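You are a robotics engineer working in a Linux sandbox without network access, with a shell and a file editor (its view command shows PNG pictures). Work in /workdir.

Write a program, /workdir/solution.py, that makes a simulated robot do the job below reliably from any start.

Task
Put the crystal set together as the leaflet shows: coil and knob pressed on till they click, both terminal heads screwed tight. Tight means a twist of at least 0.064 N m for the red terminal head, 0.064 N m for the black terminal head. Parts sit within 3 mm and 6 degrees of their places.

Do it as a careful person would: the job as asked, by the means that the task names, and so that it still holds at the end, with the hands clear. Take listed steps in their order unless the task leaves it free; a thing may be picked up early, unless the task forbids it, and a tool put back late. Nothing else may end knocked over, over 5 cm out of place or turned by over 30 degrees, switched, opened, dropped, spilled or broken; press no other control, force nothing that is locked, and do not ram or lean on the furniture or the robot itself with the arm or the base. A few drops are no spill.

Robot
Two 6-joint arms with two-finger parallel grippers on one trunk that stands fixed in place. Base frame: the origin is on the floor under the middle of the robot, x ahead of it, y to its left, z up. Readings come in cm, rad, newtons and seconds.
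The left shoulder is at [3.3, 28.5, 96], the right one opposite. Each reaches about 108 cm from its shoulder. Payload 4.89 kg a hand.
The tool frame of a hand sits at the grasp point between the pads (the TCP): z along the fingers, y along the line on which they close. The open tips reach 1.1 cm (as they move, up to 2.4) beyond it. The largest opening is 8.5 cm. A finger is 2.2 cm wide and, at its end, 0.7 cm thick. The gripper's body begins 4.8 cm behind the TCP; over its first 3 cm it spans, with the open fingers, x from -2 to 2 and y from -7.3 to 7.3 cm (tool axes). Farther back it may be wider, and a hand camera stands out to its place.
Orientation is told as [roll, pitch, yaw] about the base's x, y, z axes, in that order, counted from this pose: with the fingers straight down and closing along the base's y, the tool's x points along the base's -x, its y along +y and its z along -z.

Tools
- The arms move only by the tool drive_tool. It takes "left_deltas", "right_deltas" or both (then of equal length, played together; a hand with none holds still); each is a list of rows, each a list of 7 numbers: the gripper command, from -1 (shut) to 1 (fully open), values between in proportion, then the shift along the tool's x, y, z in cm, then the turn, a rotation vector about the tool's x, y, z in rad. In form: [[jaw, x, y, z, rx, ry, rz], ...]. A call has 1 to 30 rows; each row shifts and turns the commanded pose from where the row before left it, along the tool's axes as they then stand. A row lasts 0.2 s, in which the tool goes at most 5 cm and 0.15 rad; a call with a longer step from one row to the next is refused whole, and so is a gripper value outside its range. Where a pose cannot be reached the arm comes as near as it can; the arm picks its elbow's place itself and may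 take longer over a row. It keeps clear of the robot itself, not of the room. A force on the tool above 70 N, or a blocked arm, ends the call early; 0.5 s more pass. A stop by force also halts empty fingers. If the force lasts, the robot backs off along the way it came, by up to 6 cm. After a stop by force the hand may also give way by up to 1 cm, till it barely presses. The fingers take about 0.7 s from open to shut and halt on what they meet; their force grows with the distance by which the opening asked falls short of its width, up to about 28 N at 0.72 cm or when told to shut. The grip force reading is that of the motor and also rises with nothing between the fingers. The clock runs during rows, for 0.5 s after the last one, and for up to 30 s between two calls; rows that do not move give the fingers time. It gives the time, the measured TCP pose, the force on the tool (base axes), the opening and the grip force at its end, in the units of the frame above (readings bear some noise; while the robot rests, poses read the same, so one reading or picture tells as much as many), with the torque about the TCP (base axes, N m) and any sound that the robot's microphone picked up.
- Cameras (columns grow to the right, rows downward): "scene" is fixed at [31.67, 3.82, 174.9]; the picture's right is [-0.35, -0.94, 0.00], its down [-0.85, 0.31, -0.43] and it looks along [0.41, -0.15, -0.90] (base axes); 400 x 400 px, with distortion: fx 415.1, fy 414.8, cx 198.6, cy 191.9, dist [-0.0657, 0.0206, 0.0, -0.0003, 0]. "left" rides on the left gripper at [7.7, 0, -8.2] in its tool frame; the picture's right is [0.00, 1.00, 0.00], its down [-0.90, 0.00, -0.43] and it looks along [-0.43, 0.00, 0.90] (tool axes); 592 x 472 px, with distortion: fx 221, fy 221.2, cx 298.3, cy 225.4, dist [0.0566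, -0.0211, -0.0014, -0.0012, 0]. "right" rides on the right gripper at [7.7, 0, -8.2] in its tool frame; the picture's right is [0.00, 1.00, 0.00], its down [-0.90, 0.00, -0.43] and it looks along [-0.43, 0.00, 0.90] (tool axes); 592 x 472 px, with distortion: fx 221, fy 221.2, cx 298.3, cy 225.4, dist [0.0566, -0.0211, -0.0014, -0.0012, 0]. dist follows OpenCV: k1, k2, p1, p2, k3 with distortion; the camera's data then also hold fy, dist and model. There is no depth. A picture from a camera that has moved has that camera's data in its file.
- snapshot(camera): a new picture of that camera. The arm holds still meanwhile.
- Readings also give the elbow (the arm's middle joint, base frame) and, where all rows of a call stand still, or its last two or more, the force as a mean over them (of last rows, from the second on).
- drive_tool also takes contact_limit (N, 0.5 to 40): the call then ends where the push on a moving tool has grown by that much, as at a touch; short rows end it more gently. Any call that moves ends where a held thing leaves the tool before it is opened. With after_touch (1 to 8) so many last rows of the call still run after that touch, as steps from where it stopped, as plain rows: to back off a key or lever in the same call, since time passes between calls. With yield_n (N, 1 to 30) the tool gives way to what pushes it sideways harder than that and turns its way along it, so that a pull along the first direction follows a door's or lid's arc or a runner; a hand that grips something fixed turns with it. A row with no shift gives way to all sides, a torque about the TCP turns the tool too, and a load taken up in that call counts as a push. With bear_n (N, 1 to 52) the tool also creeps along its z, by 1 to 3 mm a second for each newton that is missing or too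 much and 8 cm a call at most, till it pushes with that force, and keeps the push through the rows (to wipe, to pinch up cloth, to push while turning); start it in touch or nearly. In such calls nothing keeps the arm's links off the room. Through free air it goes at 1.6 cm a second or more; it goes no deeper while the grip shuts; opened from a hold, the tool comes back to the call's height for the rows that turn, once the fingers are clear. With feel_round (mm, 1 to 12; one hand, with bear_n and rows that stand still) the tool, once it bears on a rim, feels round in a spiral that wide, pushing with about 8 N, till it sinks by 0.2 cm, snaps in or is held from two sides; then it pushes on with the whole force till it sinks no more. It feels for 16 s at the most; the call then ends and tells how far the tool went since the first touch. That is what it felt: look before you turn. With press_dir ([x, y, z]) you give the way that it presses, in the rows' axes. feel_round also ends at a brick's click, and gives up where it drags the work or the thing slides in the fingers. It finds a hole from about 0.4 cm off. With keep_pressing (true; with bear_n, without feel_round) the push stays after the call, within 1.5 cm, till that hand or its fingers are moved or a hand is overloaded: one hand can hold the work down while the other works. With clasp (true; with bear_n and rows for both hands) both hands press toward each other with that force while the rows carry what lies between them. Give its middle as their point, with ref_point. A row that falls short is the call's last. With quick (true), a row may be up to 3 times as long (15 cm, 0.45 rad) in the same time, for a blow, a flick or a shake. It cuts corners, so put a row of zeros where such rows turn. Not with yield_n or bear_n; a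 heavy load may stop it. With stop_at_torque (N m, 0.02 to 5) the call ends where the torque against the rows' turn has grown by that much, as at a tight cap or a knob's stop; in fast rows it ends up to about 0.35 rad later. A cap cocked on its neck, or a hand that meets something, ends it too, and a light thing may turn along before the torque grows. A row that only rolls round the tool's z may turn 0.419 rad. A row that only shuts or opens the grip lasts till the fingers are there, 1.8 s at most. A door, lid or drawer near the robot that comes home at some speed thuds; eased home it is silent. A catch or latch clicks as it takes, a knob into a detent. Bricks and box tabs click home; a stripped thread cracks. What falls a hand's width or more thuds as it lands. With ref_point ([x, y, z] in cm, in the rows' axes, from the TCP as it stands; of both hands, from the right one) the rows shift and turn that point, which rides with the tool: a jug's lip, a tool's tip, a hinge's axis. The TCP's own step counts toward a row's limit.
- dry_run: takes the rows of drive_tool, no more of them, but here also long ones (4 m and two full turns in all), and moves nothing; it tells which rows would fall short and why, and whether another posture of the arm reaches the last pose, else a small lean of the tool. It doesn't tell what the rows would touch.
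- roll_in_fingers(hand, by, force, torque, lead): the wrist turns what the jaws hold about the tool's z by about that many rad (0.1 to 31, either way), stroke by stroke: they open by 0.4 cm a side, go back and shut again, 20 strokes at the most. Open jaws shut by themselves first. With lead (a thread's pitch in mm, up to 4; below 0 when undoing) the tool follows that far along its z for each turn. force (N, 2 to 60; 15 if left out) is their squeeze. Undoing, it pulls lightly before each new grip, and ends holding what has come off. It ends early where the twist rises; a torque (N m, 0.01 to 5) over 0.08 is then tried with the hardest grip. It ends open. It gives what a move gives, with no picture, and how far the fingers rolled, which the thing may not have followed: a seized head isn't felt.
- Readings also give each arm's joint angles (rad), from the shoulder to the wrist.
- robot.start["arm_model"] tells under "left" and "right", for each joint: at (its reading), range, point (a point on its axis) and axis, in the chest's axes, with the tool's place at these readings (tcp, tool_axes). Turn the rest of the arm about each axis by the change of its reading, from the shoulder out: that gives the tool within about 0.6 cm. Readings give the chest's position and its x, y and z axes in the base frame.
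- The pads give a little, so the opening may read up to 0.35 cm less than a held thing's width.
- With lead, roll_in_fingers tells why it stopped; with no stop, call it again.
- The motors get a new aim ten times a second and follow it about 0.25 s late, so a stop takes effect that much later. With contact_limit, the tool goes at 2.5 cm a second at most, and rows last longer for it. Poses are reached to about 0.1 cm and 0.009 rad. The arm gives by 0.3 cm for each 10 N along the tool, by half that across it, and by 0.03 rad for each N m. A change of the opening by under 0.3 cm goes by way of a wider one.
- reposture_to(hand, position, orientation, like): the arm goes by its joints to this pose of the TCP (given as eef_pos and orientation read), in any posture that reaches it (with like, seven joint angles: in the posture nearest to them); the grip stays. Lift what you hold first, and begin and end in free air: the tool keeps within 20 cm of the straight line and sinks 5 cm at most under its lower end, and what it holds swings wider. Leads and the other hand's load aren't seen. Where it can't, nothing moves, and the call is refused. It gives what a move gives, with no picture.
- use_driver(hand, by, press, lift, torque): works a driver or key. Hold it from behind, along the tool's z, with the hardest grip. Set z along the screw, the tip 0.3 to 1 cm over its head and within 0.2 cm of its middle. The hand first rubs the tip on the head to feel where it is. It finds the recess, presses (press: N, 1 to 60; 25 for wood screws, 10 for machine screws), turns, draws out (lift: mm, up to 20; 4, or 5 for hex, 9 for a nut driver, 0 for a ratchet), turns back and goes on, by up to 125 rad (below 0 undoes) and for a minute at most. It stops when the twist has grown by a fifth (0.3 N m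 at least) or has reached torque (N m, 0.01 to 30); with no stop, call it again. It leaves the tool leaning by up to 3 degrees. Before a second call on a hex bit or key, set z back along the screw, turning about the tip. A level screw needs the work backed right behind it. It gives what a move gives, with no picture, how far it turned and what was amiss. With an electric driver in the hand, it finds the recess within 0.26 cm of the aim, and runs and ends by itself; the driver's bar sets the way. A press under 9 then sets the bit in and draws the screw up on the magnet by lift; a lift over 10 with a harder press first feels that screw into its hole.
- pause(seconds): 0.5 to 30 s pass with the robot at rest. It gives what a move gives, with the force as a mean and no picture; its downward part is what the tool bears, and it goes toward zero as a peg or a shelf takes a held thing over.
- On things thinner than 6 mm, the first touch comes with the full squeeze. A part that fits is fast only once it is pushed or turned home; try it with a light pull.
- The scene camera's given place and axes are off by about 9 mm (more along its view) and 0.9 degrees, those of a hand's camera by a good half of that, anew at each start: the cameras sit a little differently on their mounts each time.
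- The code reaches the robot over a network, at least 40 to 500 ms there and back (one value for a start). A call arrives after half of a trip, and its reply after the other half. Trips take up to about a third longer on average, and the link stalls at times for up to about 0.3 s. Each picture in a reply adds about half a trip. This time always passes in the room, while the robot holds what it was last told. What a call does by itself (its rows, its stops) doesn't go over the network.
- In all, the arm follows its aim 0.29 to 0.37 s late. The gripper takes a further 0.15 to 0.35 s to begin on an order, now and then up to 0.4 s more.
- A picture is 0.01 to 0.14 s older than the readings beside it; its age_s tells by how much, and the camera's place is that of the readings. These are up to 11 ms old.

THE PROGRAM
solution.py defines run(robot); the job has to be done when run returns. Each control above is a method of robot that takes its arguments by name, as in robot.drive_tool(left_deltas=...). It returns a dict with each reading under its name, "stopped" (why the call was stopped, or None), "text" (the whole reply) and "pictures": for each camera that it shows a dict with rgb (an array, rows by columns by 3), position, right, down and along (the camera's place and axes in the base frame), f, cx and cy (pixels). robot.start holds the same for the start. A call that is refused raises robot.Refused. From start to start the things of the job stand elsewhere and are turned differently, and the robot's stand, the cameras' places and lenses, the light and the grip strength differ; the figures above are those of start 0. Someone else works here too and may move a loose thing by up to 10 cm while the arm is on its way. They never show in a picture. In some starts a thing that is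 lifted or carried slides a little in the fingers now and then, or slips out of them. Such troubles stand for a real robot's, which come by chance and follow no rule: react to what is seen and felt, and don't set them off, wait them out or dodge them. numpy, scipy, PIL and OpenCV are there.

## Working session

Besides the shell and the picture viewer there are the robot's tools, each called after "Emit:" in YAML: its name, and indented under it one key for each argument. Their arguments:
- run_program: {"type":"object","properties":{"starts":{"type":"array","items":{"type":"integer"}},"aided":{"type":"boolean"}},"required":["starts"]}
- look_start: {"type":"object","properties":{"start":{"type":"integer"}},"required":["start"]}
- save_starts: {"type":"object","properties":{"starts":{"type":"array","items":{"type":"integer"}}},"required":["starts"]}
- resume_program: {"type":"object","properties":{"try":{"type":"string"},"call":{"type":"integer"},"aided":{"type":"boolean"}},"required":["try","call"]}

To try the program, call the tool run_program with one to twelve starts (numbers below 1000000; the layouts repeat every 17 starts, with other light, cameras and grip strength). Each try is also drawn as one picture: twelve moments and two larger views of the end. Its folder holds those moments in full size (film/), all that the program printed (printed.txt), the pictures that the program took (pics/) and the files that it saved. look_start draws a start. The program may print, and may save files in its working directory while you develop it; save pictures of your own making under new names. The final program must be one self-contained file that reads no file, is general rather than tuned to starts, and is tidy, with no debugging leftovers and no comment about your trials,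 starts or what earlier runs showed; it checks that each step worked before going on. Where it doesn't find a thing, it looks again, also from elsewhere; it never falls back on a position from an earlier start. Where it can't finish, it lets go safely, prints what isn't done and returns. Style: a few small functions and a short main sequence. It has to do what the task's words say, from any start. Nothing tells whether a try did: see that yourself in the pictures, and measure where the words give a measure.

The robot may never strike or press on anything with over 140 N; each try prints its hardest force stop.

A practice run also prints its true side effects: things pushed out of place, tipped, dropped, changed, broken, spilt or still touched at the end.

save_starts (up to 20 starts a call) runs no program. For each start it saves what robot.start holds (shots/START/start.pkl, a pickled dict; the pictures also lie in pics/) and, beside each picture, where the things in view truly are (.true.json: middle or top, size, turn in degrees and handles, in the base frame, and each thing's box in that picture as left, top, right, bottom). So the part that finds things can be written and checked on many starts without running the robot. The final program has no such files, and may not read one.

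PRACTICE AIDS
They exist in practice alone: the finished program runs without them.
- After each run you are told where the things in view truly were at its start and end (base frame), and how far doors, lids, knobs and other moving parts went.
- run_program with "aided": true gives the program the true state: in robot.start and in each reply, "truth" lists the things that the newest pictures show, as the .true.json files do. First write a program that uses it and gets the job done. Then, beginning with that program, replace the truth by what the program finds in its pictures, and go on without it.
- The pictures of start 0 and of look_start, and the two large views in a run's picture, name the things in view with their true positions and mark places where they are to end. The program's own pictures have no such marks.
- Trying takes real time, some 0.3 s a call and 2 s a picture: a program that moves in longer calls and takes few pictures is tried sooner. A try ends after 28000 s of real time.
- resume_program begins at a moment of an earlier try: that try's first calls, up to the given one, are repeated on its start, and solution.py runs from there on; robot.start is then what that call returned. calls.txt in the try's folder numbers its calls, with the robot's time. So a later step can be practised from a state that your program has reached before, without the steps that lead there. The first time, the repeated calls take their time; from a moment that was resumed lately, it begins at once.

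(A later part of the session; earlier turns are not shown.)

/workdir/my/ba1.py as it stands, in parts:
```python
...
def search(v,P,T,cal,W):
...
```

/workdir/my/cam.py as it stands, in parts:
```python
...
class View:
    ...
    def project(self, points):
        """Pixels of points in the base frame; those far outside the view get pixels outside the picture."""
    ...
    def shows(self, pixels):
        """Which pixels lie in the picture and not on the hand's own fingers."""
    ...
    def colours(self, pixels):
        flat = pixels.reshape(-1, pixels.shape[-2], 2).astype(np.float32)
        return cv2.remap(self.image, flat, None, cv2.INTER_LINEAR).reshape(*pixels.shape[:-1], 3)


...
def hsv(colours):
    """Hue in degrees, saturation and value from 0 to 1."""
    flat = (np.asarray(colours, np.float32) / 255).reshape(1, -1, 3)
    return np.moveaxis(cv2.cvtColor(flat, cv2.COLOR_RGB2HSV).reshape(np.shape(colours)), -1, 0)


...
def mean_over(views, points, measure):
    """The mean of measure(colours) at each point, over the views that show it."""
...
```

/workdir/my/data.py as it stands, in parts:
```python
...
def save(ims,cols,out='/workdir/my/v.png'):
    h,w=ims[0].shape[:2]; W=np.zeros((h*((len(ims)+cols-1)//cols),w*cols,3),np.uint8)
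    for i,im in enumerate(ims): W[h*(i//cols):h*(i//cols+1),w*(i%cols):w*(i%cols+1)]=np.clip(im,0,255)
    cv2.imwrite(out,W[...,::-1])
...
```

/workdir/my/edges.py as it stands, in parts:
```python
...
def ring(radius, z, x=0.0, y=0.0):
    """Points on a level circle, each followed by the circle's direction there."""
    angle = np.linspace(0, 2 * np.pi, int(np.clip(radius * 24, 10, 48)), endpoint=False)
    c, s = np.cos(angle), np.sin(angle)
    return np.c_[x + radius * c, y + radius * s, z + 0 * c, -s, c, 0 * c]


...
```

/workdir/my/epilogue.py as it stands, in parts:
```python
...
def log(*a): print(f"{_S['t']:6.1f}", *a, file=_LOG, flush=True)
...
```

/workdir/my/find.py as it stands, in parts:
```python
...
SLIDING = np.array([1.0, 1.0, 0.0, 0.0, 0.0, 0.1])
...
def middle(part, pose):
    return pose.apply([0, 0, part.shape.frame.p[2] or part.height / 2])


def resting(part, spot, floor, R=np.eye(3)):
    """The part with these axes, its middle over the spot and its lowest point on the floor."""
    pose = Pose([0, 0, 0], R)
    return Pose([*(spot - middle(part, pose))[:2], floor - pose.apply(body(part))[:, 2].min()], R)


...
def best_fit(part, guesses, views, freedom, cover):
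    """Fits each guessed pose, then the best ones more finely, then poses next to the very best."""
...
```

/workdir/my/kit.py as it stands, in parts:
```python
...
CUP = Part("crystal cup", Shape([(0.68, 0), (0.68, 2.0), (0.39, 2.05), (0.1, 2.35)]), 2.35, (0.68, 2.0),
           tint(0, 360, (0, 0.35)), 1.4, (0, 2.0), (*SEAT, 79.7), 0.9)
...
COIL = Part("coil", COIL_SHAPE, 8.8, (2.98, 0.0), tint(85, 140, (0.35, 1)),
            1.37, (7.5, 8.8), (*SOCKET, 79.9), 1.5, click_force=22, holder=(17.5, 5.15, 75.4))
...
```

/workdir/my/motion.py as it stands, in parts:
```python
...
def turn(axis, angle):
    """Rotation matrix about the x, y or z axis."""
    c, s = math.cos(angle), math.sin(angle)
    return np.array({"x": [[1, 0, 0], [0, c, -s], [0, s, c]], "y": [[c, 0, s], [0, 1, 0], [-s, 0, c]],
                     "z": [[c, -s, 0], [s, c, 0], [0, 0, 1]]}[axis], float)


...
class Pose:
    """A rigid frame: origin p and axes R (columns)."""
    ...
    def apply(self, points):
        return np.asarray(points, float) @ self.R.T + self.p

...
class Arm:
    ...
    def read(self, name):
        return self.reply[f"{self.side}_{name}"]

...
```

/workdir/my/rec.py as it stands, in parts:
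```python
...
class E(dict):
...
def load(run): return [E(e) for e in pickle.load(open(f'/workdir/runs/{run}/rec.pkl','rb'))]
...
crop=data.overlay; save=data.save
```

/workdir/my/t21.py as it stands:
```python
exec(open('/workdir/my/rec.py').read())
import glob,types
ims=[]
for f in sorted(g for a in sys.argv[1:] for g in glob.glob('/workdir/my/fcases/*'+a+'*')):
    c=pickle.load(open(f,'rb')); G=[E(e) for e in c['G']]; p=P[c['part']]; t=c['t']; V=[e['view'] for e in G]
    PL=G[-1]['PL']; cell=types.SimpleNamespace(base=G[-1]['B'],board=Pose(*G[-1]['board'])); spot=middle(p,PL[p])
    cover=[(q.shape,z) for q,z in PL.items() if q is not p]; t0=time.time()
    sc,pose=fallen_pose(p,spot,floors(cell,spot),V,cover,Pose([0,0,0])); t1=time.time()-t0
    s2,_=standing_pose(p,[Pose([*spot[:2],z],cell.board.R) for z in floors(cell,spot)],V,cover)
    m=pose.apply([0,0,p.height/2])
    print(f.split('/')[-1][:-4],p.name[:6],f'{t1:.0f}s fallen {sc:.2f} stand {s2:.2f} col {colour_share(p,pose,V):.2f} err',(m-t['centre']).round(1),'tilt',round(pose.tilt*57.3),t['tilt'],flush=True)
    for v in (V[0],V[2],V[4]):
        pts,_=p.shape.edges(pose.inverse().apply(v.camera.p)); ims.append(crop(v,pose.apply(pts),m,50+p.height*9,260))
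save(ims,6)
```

View /workdir/my/v.png

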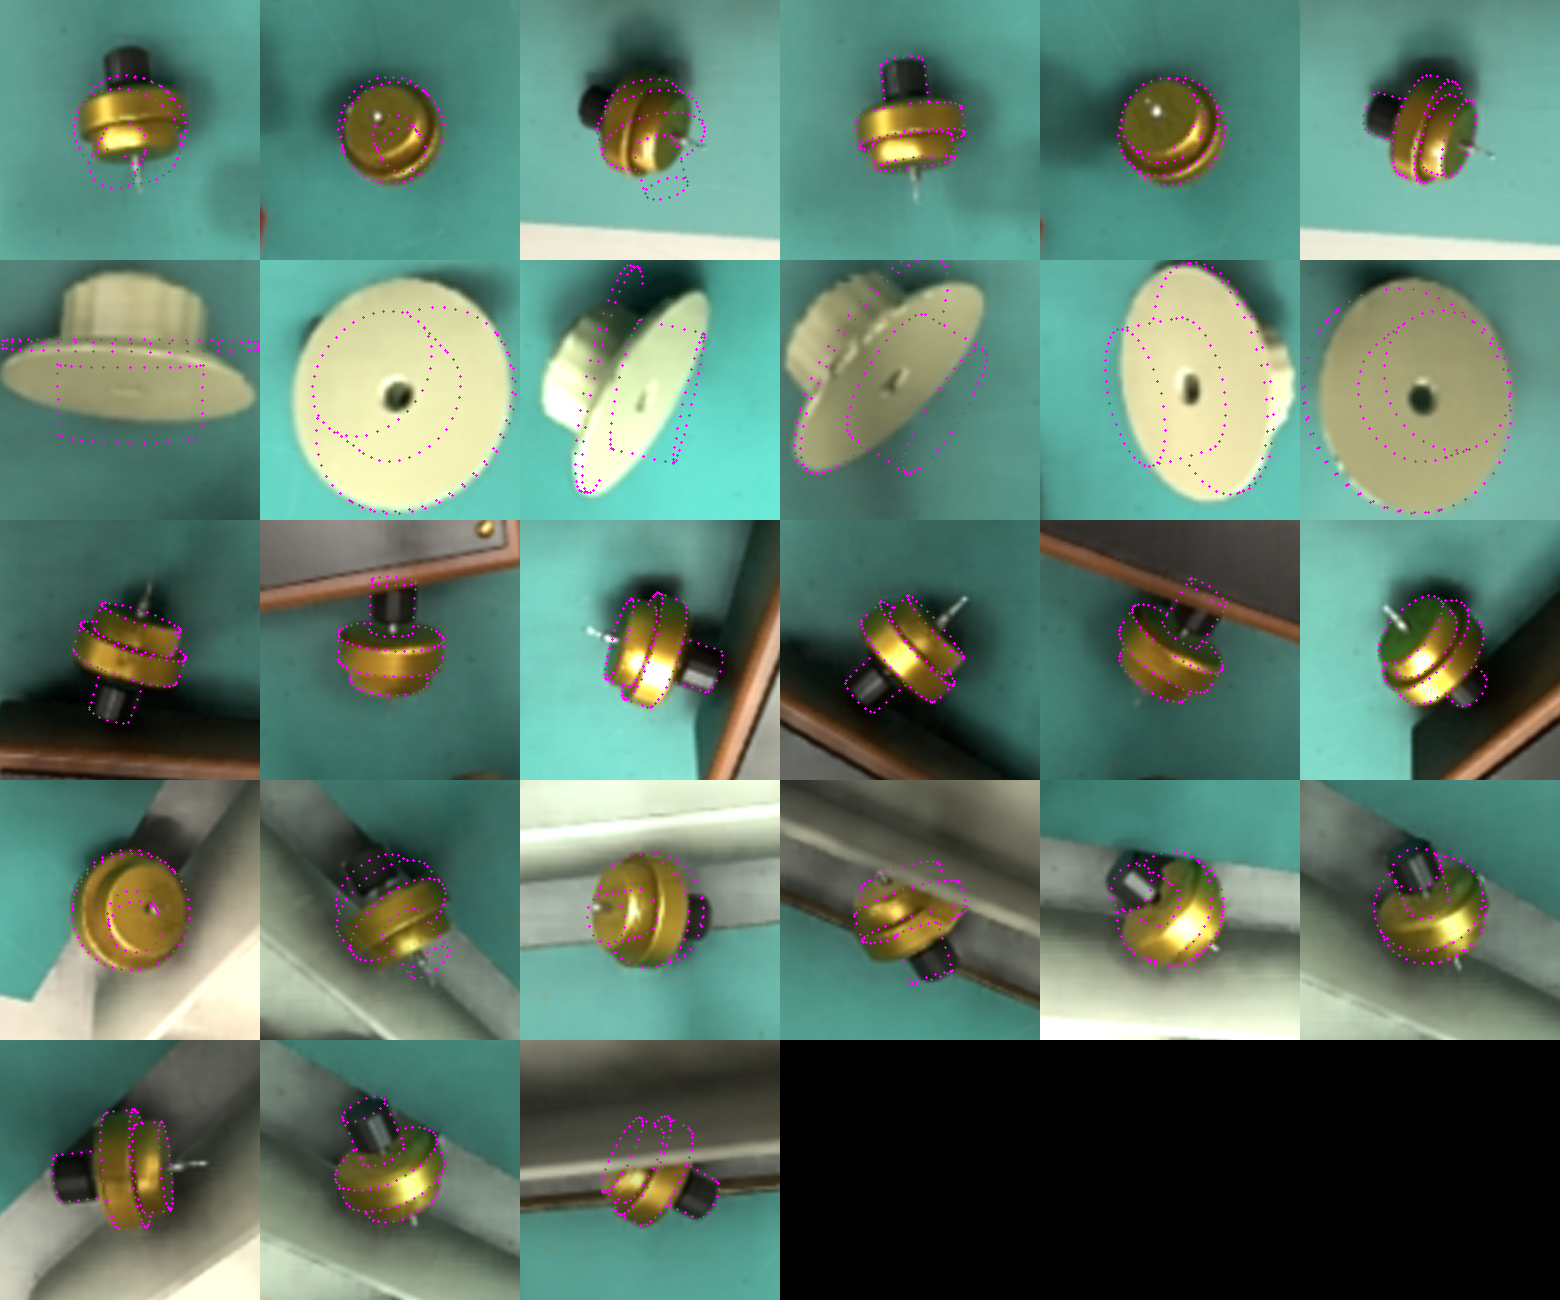

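```bash
cd /workdir; my/sh 022_start133 "crystal cup" 30; cat runs/022_start133/printed.txt | head -40; python3 my/t21.py 022_start133_55 022_start133_63 022_start133_71 022_start133_79 022_start130_54
```

```text
 222.4 !! DROP 3 8
 222.4 !! TROUBLE in advance dropped
 275.7 >> lk mid [85.55 -6.02 76.27] foot z 75.10 tilt 0 yaw -47 TRUE [85.5, -6.1, 75.8] yaw 141.0 tilt 90 z [75.0, 76.6]
 275.7 >> plan right cost 5.61 grip 3.79 w 1.4 [0.00 0.20 0.00] [0.06 0.00 3.70] goal [88.46 3.51 79.70] tilt 0.0
 296.1 >> standing_pose 0.33 mid [85.64 -5.78 76.27] foot z 75.10 tilt 0 yaw -47
 310.1 >> fallen_pose 0.54 mid [85.61 -5.91 75.78] foot z 75.78 tilt 90 yaw 141
 310.1 >> standing_pose 0.23 mid [85.26 -6.35 76.27] foot z 75.10 tilt 0 yaw -47
 310.1 >> colour_share 0.90
 310.1 >> examine mid [85.61 -5.91 75.78] foot z 75.78 tilt 90 yaw 141 TRUE [85.5, -6.1, 75.8] yaw 141.0 tilt 90 z [75.0, 76.6]
 310.1 >> plan right cost 3.72 grip 2.00 w 1.4 [0.00 1.57 0.00] [-2.01 0.00 1.00] goal [72.22 -1.95 75.78] tilt 1.6
 327.0 >> grasp mid [85.58 -5.87 75.78] foot z 75.78 tilt 90 yaw 141
 340.2 >> lower off [0.04 -0.03 0.01]
 343.7 >> plan right cost 9.85 grip 5.17 w 1.4 [0.00 -0.95 0.00] [2.21 0.00 2.51] goal [73.35 -2.26 75.10] tilt 0.0
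 349.8 >> standing_pose 0.29 mid [73.56 -2.51 76.27] foot z 75.10 tilt 0 yaw -47
 363.7 >> fallen_pose 0.56 mid [73.35 -2.42 75.78] foot z 75.78 tilt 90 yaw 74
 363.7 >> standing_pose 0.23 mid [73.56 -2.51 76.27] foot z 75.10 tilt 0 yaw -47
 363.7 >> colour_share 0.90
 363.7 >> examine mid [73.35 -2.42 75.78] foot z 75.78 tilt 90 yaw 74 TRUE [73.1, -2.3, 75.8] yaw 75.0 tilt 90 z [75.0, 76.6]
 363.7 >> plan right cost 9.76 grip 5.17 w 1.4 [0.00 -0.95 0.00] [2.21 0.00 2.51] goal [73.35 -2.26 75.10] tilt 0.0
 380.5 >> grasp mid [73.31 -2.39 75.78] foot z 75.78 tilt 90 yaw 74
 399.6 >> lower off [0.06 0.01 0.23]
 402.7 >> plan right cost 5.53 grip 3.79 w 1.4 [0.00 0.20 0.00] [0.06 0.00 3.70] goal [88.46 3.51 79.70] tilt 0.0
 413.1 >> standing_pose 0.44 mid [73.43 -2.26 76.27] foot z 75.10 tilt 0 yaw -47
 426.9 >> fallen_pose 0.59 mid [73.37 -2.25 76.56] foot z 75.38 tilt 1 yaw -12
 426.9 >> standing_pose 0.46 mid [73.39 -2.22 76.27] foot z 75.10 tilt 0 yaw -47
 426.9 >> colour_share 1.00
 426.9 >> examine mid [73.37 -2.25 76.56] foot z 75.38 tilt 1 yaw -12 TRUE [73.4, -2.3, 76.3] yaw -144.0 tilt 180 z [75.1, 77.4]
 426.9 >> plan right cost 5.48 grip 3.79 w 1.4 [0.00 0.20 0.00] [0.06 0.00 3.70] goal [88.46 3.51 79.70] tilt 0.0
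 444.9 >> grasp mid [73.36 -2.24 76.56] foot z 75.38 tilt 1 yaw -12
 457.9 >> lower off [0.05 0.03 0.28]
drop knob
Trying again: dropped.
OK knob 191
drop crystal cup
Trying again: dropped.
OK crystal cup 284
drop glass tube
Trying again: dropped.
Trying again: no hand can take the glass tube.
Trying again: the glass tube is not where it was expected.
Trying again: the glass tube is not where it was expected.
Trying again: no hand can take the glass tube.
Trying again: the glass tube is not where it was expected.
Trying again: the glass tube is not where it was expected.
Trying again: the glass tube is not where it was expected.
Trying again: the glass tube is not where it was expected.
FAILED glass tube
drop coil
Trying again: dropped.
OK coil 245
The crystal set is put together.
time 1514.9 calls 706 cpu 363
022_start130_54 crysta 5s fallen 0.52 stand 0.26 col 1.00 err [ 0.1 -0.1 -0. ] tilt 90 90
022_start133_55 crysta 3s fallen 0.54 stand 0.23 col 0.90 err [ 0.1  0.2 -0. ] tilt 90 90
022_start133_63 crysta 3s fallen 0.58 stand 0.23 col 0.92 err [-0.1 -0.  -0. ] tilt 90 90
022_start133_71 crysta 3s fallen 0.59 stand 0.46 col 1.00 err [-0.   0.   0.3] tilt 1 180
022_start133_79 crysta 3s fallen 0.52 stand 0.36 col 1.00 err [ 0.  -0.   0.2] tilt 2 180
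```

View /workdir/my/v.png

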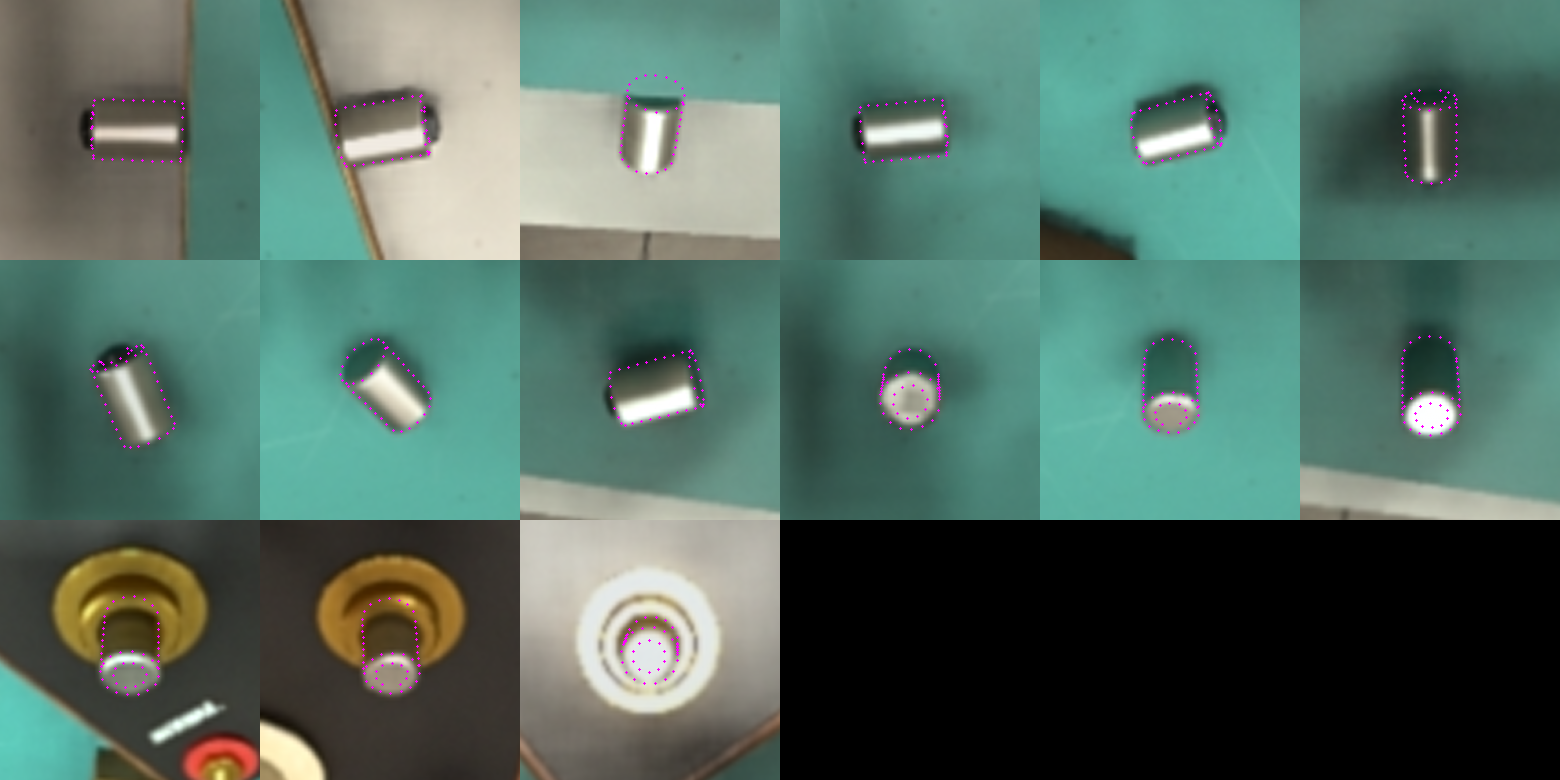

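```bash
cd /workdir; cat > my/t24.py <<'EOF'
"""standing cups: upright vs upturned"""
exec(open('/workdir/my/rec.py').read())
import glob
out=[]
for d in sorted(g for a in sys.argv[1:] for g in glob.glob('/workdir/runs/'+a+'*')):
    run=d.split('/')[-1]
    if not os.path.exists(d+'/rec.pkl'): continue
    R=None; snaps=[]; k=0
    for l in open(d+'/log.txt'):
        m=re.search(r' snap (\d+) ',l)
        if m: snaps.append(int(m[1]))
        if '>> fallen_pose' in l: k=5
        if '>> examine' in l or 'TROUBLE in examine' in l:
            n=k or 2; k=0
            m=re.search(r'crystal cup mid \[(.*?)\] foot z (\S+) tilt (\d+) .*TRUE \[(.*?)\] yaw \S+ tilt (\d+)',l)
            if m and int(m[3])<5 and (int(m[5])<5 or int(m[5])>175):
                R=R or load(run); G=[dict(R[i]) for i in snaps[-n:]]
                out.append(dict(run=run,G=G,mid=np.array(m[1].split(),float),foot=float(m[2]),tilt=int(m[5])))
print(len(out)); pickle.dump(out,open('/workdir/my/cups.pkl','wb'))
EOF
python3 my/t24.py 017 018 019 020 021 022; ls -la my/cups.pkl
cat > my/t25.py <<'EOF'
exec(open('/workdir/my/rec.py').read())
C=pickle.load(open('/workdir/my/cups.pkl','rb')); ims=[]
for c in C:
    V=[E(e)['view'] for e in c['G'][:2]]; foot=min((74,75.1,79.7),key=lambda z:abs(z-c['foot']))
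    pose=Pose([*c['mid'][:2],foot])
    s1,p1=best_fit(CUP,[pose],V,SLIDING,[]); s2,p2=best_fit(CUP,[resting(CUP,pose.p,foot,turn('x',np.pi))],V,SLIDING,[])
    b=[[mean_over([v],p1.apply(ring(r,z)[:,:3]),lambda c:c.max(-1)).mean() for r,z in((0.15,2.2),(0.55,2.0))] for v in V]
    print(c['run'],c['tilt'],foot,f'{s1:.2f} {s2:.2f} d {s1-s2:+.2f}',' '.join(f'{x:.0f}/{y:.0f}={x/y:.2f}' for x,y in b))
    for v in V: ims.append(crop(v,np.zeros((0,3))+pose.p if 0 else pose.p[None],pose.apply([0,0,1.8]),36,100))
save(ims[:240],16)
EOF
python3 my/t25.py > /tmp/t25.txt; sort -k7 -g /tmp/t25.txt | head -14; echo ...; sort -k7 -g /tmp/t25.txt | tail -3; wc -l /tmp/t25.txt
```

```text
68
-rw-r--r-- 1 agent agent 51156415 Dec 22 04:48 my/cups.pkl
022_start133 180 75.1 0.44 0.53 d -0.08 160/165=0.97 213/166=1.28
022_start133 180 79.7 0.38 0.43 d -0.05 136/166=0.82 131/124=1.06
018_start58 0 75.1 0.73 0.72 d +0.00 123/200=0.61 120/194=0.62
019_start67 0 75.1 0.67 0.67 d +0.00 62/203=0.30 127/192=0.66
019_start72 0 75.1 0.74 0.74 d +0.00 82/168=0.49 113/166=0.68
022_start123 0 79.7 0.67 0.67 d -0.00 117/175=0.67 139/228=0.61
018_start64 0 75.1 0.80 0.79 d +0.01 106/211=0.50 125/214=0.58
019_start65 0 79.7 0.46 0.45 d +0.01 76/102=0.74 59/107=0.55
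022_start120 0 79.7 0.67 0.66 d +0.01 118/191=0.62 91/143=0.63
018_start52 0 74 0.78 0.76 d +0.02 91/191=0.48 82/202=0.41
018_start54 0 79.7 0.68 0.66 d +0.02 92/131=0.70 75/130=0.58
018_start55 0 79.7 0.73 0.71 d +0.02 99/177=0.56 117/225=0.52
018_start57 0 74 0.77 0.75 d +0.02 92/222=0.41 115/231=0.50
018_start57 0 79.7 0.76 0.74 d +0.02 85/184=0.46 100/190=0.53
...
019_start68 0 79.7 0.66 0.58 d +0.07 86/137=0.62 130/191=0.68
022_start122 0 74 0.69 0.62 d +0.07 88/167=0.53 82/143=0.57
022_start126 0 79.7 0.55 0.47 d +0.09 84/141=0.60 100/131=0.76
68 /tmp/t25.txt
```

View /workdir/my/v.png

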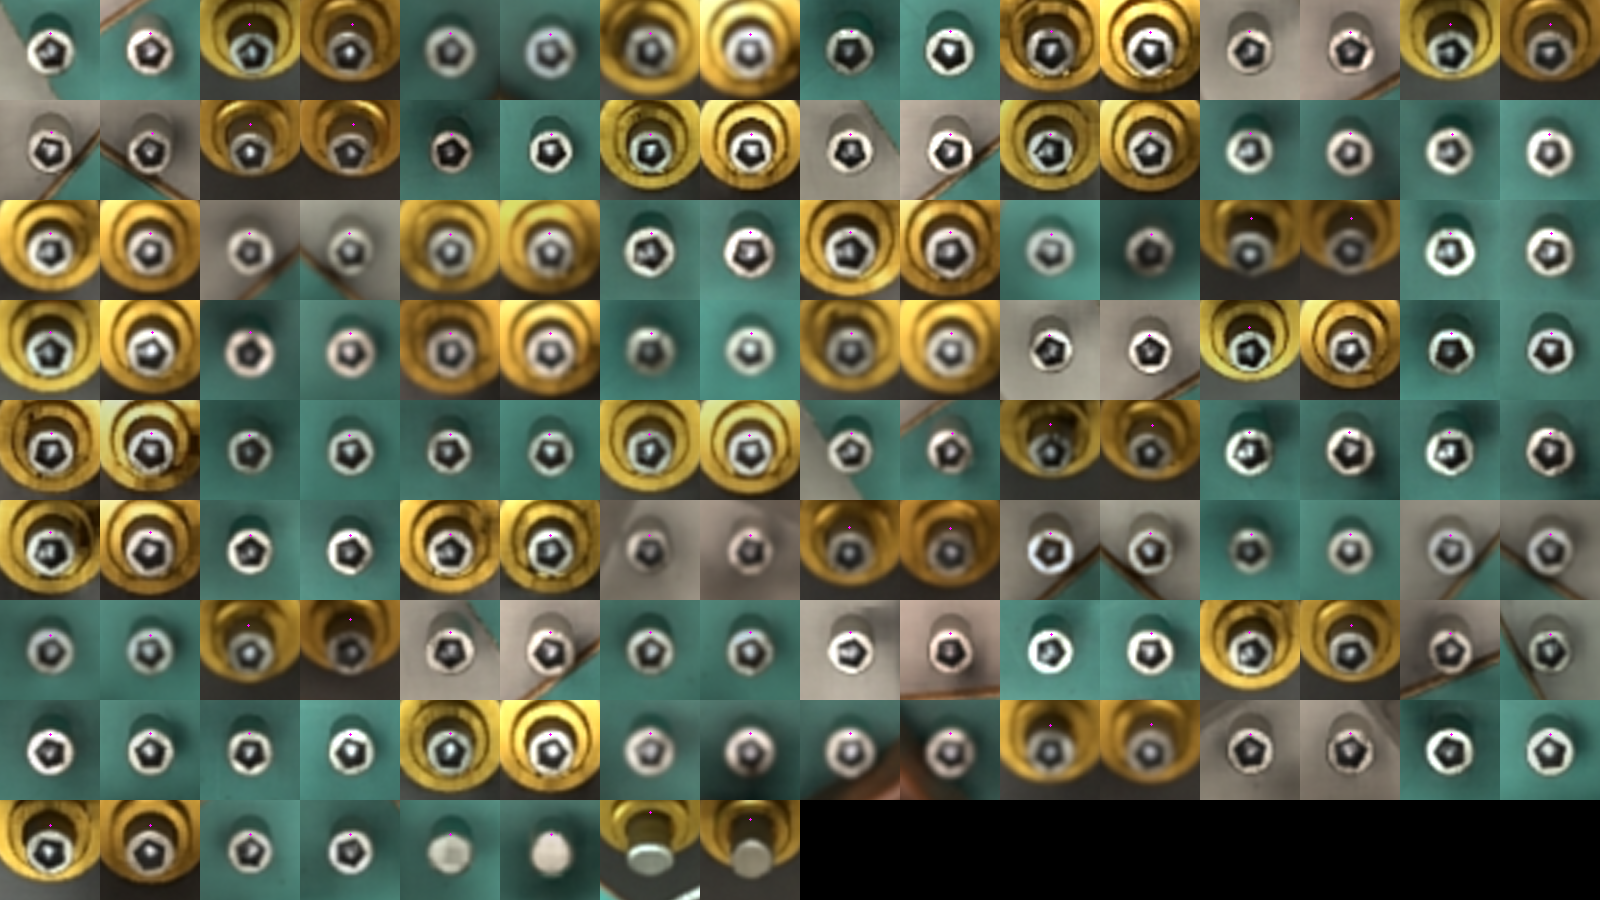

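```bash
cd /workdir; cat > my/t25.py <<'EOF'
exec(open('/workdir/my/rec.py').read())
C=pickle.load(open('/workdir/my/cups.pkl','rb')); ims=[]; rows=[]
for c in C:
    V=[E(e)['view'] for e in c['G']]; foot=min((74,75.1,79.7),key=lambda z:abs(z-c['foot']))
    pose=Pose([*c['mid'][:2],foot])
    for VV in ([V[:2],V] if len(V)>2 else [V]):
        s1,p1=best_fit(CUP,[pose],VV,SLIDING,[])
        def ratio(r,z): 
            b=[mean_over(VV,p1.apply(ring(rr,z)[:,:3]),lambda c:c.max(-1)).mean() for rr in (r,0.55)]; return b[0]/b[1]
        rows.append([c['tilt'],len(VV)]+[ratio(r,z) for r in (0.2,0.25) for z in (2.0,2.1,2.2)])
rows=np.array(rows); up=rows[rows[:,0]==0]; print(len(up),'max',up[:,2:].max(0).round(2),'mean',up[:,2:].mean(0).round(2)); print(rows[rows[:,0]>0].round(2)); print(up[up[:,1]>2].round(2))
EOF
python3 my/t25.py; grep -h "standing_pose\|>> examine" runs/01[89]*/log.txt runs/02[01]*/log.txt | awk '/standing_pose/{s=$5} /examine/{n=$5" "$6; h=($0 ~ /home/); print n, s, $0}' | python3 -c "
import sys,re,collections,numpy as np
D=collections.defaultdict(list)
for l in sys.stdin:
    m=re.search(r'examine \(.*?\) (.*?) mid \[(.*?)\].*home \[(.*?)\]',l); s=float(l.split()[2])
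    a,b=np.array(m[2].split(),float),np.array(m[3].split(),float)
    D[m[1],bool(np.linalg.norm((a-b)[:2])<0.9)].append(s)
for k,v in sorted(D.items()): v=np.sort(v); print(k,len(v),v[:8],np.median(v),(v<0.55).sum())
"
```

```text
66 max [0.75 0.75 0.76 0.64 0.7  0.8 ] mean [0.5  0.48 0.48 0.39 0.4  0.42]
[[180.     2.     1.16   1.16   1.18   1.17   1.18   1.2 ]
 [180.     5.     1.29   1.21   1.15   1.3    1.23   1.16]
 [180.     2.     0.92   0.92   1.02   0.93   0.93   1.02]
 [180.     5.     1.23   1.13   1.07   1.23   1.15   1.09]]
[]
('black terminal head', False) 54 [0.38 0.56 0.56 0.57 0.58 0.61 0.61 0.62] 0.72 1
('black terminal head', True) 52 [0.44 0.48 0.49 0.5  0.52 0.56 0.56 0.56] 0.66 5
('coil', False) 22 [0.63 0.64 0.65 0.66 0.68 0.68 0.68 0.69] 0.72 0
('coil', True) 19 [0.43 0.53 0.56 0.6  0.61 0.65 0.66 0.67] 0.69 2
('crystal cup', False) 30 [0.21 0.31 0.69 0.71 0.72 0.73 0.73 0.73] 0.75 2
('crystal cup', True) 21 [0.28 0.46 0.55 0.6  0.64 0.65 0.66 0.66] 0.69 2
('glass tube', False) 26 [0.56 0.56 0.61 0.61 0.62 0.63 0.63 0.64] 0.66 0
('glass tube', True) 21 [0.5  0.5  0.52 0.56 0.57 0.61 0.64 0.64] 0.67 3
('knob', False) 41 [0.28 0.29 0.63 0.64 0.65 0.68 0.68 0.69] 0.75 2
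('knob', True) 21 [0.59 0.59 0.61 0.64 0.65 0.65 0.67 0.68] 0.71 0
('red terminal head', False) 44 [0.34 0.34 0.34 0.36 0.37 0.54 0.54 0.57] 0.715 7
('red terminal head', True) 58 [0.41 0.44 0.45 0.45 0.45 0.47 0.5  0.51] 0.64 13
('whisker cap', False) 23 [0.27 0.53 0.57 0.59 0.6  0.63 0.65 0.66] 0.67 2
('whisker cap', True) 19 [0.55 0.56 0.56 0.56 0.57 0.59 0.59 0.61] 0.62 0
```

```bash
cd /workdir; for d in runs/01[789]_* runs/02[012]_*; do awk -v d=${d#runs/} '/>> fallen_pose/{f=$5; fl=$0; getline; while ($0 !~ />> standing_pose/) getline; s=$5; pend=1} />> examine/{ if (pend) print d, "fallen", f, "stand", s, fl, "||", $0; pend=0} /TROUBLE in examine/{pend=0}' $d/log.txt; done | python3 -c "
import sys,re,numpy as np
for l in sys.stdin:
    a,b=l.split('||'); m=re.search(r'\) (.*?) mid .*TRUE \[(.*?)\] yaw \S+ tilt (\d+).*home \[(.*?)\]',b)
    if not m: continue
    t,h=np.array(m[2].split(','),float),np.array(m[4].split(),float)
    if np.linalg.norm((t-h)[:2])<1.0:
        f=re.search(r'mid \[(.*?)\] foot z \S+ tilt (\d+)',a)
        print(*a.split()[:5],m[1],'fallen off',(np.array(f[1].split(),float)-h).round(2),'tilt',f[2],'true off',(t-h).round(1),m[3])
"; my/sh 022_start122 "whisker cap" 12
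```

```text
017_start8 fallen 0.51 stand 0.49 red terminal head fallen off [-0.22 -0.21 -0.02] tilt 1 true off [-0.2 -0.4  0. ] 0
017_start8 fallen 0.52 stand 0.51 red terminal head fallen off [-0.08 -0.05 -0.03] tilt 1 true off [-0.1 -0.1  0. ] 0
017_start8 fallen 0.54 stand 0.54 red terminal head fallen off [-0.04  0.06  0.01] tilt 1 true off [-0.1 -0.1  0. ] 0
017_start8 fallen 0.51 stand 0.51 black terminal head fallen off [ 0.06  0.07 -0.01] tilt 1 true off [ 0. -0.  0.] 0
017_start8 fallen 0.51 stand 0.50 black terminal head fallen off [-0.01  0.06  0.02] tilt 2 true off [-0. -0.  0.] 0
017_start8 fallen 0.50 stand 0.50 glass tube fallen off [-0.04 -0.19 -0.02] tilt 4 true off [-0.1 -0.2  0. ] 0
017_start8 fallen 0.52 stand 0.50 whisker cap fallen off [0.06 0.1  0.1 ] tilt 3 true off [ 0.  -0.1  0. ] 0
018_start51 fallen 0.32 stand 0.43 coil fallen off [ 0.29  0.62 -0.13] tilt 16 true off [ 0.2  0.2 -1.1] 5
018_start58 fallen 0.57 stand 0.28 crystal cup fallen off [ 0.21 -0.22  0.41] tilt 21 true off [ 0.2 -0.2  0.4] 23
019_start68 fallen 0.33 stand 0.41 red terminal head fallen off [ 0.08  0.21 -1.25] tilt 11 true off [0. 0. 0.] 0
019_start68 fallen 0.46 stand 0.45 red terminal head fallen off [0.05 0.08 0.06] tilt 2 true off [0.  0.1 0. ] 0
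022_start133 fallen 0.52 stand 0.40 crystal cup fallen off [ 0.06 -0.03  0.25] tilt 2 true off [ 0. -0.  0.] 180
1020.4 !! DROP 7 9
1020.4 !! TROUBLE in advance dropped
1067.7 >> lk mid [64.71 23.65 77.20] foot z 75.10 tilt 0 yaw -45 TRUE [80.4, 14.1, 84.6] yaw -57.0 tilt 26 z [81.8, 87.5]
1067.7 >> plan right cost 4.00 grip 2.63 w 1.3 [0.00 0.20 0.00] [0.06 0.00 5.50] goal [80.52 14.00 82.10] tilt 0.0
1089.0 >> standing_pose 0.36 mid [64.61 23.40 77.20] foot z 75.10 tilt 0 yaw -45
1102.4 >> fallen_pose 0.31 mid [64.48 23.69 76.95] foot z 74.96 tilt 19 yaw -152
1102.4 >> standing_pose 0.29 mid [64.37 23.64 77.20] foot z 75.10 tilt 0 yaw -45
1102.4 !! TROUBLE in advance the is not where it was expected
1156.3 >> lk mid [80.55 14.06 84.20] foot z 82.10 tilt 0 yaw -102 TRUE [80.4, 14.1, 84.6] yaw -57.0 tilt 26 z [81.8, 87.5]
1177.0 >> standing_pose 0.47 mid [80.52 14.05 84.20] foot z 82.10 tilt 0 yaw -102
1177.0 >> colour_share 0.80
1177.0 >> examine mid [80.52 14.05 84.20] foot z 82.10 tilt 0 yaw -102 TRUE [80.4, 14.1, 84.6] yaw -57.0 tilt 26 z [81.8, 87.5]awk: fatal: cannot open file `runs/021_start105/log.txt' for reading: No such file or directory
awk: fatal: cannot open file `runs/021_start108/log.txt' for reading: No such file or directory
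awk: fatal: cannot open file `runs/021_start110/log.txt' for reading: No such file or directory
awk: fatal: cannot open file `runs/021_start115/log.txt' for reading: No such file or directory
```

```bash
cd /workdir; grep -n "snap 46[23] \|snap 48[34] \|resight coil" runs/022_start123/log.txt | tail -12 | cut -c1-150; python3 - <<'EOF'
exec(open('/workdir/my/rec.py').read())
R=load('022_start123'); ims=[]
for i in (462,463,483,484):
    e=R[i]; v=e['view']; pose=e['PL'][COIL]
    radius,height=COIL.rim
    pts=(pose @ COIL.shape.frame).apply(ring(0.75 * radius, 0.9 * height)[:, :3])
    col=v.colours(v.project(pts)); print(i,e['where'],np.median(col,0),np.median(hsv(col),1).round(2),COIL.colour(col).mean(),v.shows(v.project(pts)).mean())
    ims.append(crop(v,pts,middle(COIL,pose),240,400))
save(ims,4)
EOF
```

```text
1731:2288.5 #1066 snap 462 snapshot<look_from<look 
1897:2296.2 #1068 snap 463 snapshot<confirm<grasp 
1951:2385.4 #1112 snap 483 snapshot<look_from<look 
2117:2392.4 #1114 snap 484 snapshot<confirm<grasp 
462 snapshot<look_from<look [126.62224 205.2107  135.3017 ] [127.03   0.42   0.8 ] 0.9791666666666666 1.0
463 snapshot<confirm<grasp [136.76367 194.50226 128.8087 ] [112.73   0.34   0.76] 0.16666666666666666 1.0
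483 snapshot<look_from<look [102.93146 207.13155 191.0612 ] [170.55   0.5    0.81] 0.0 1.0
484 snapshot<confirm<grasp [136.82608 196.48184 128.95195] [112.8    0.34   0.77] 0.22916666666666666 1.0
```

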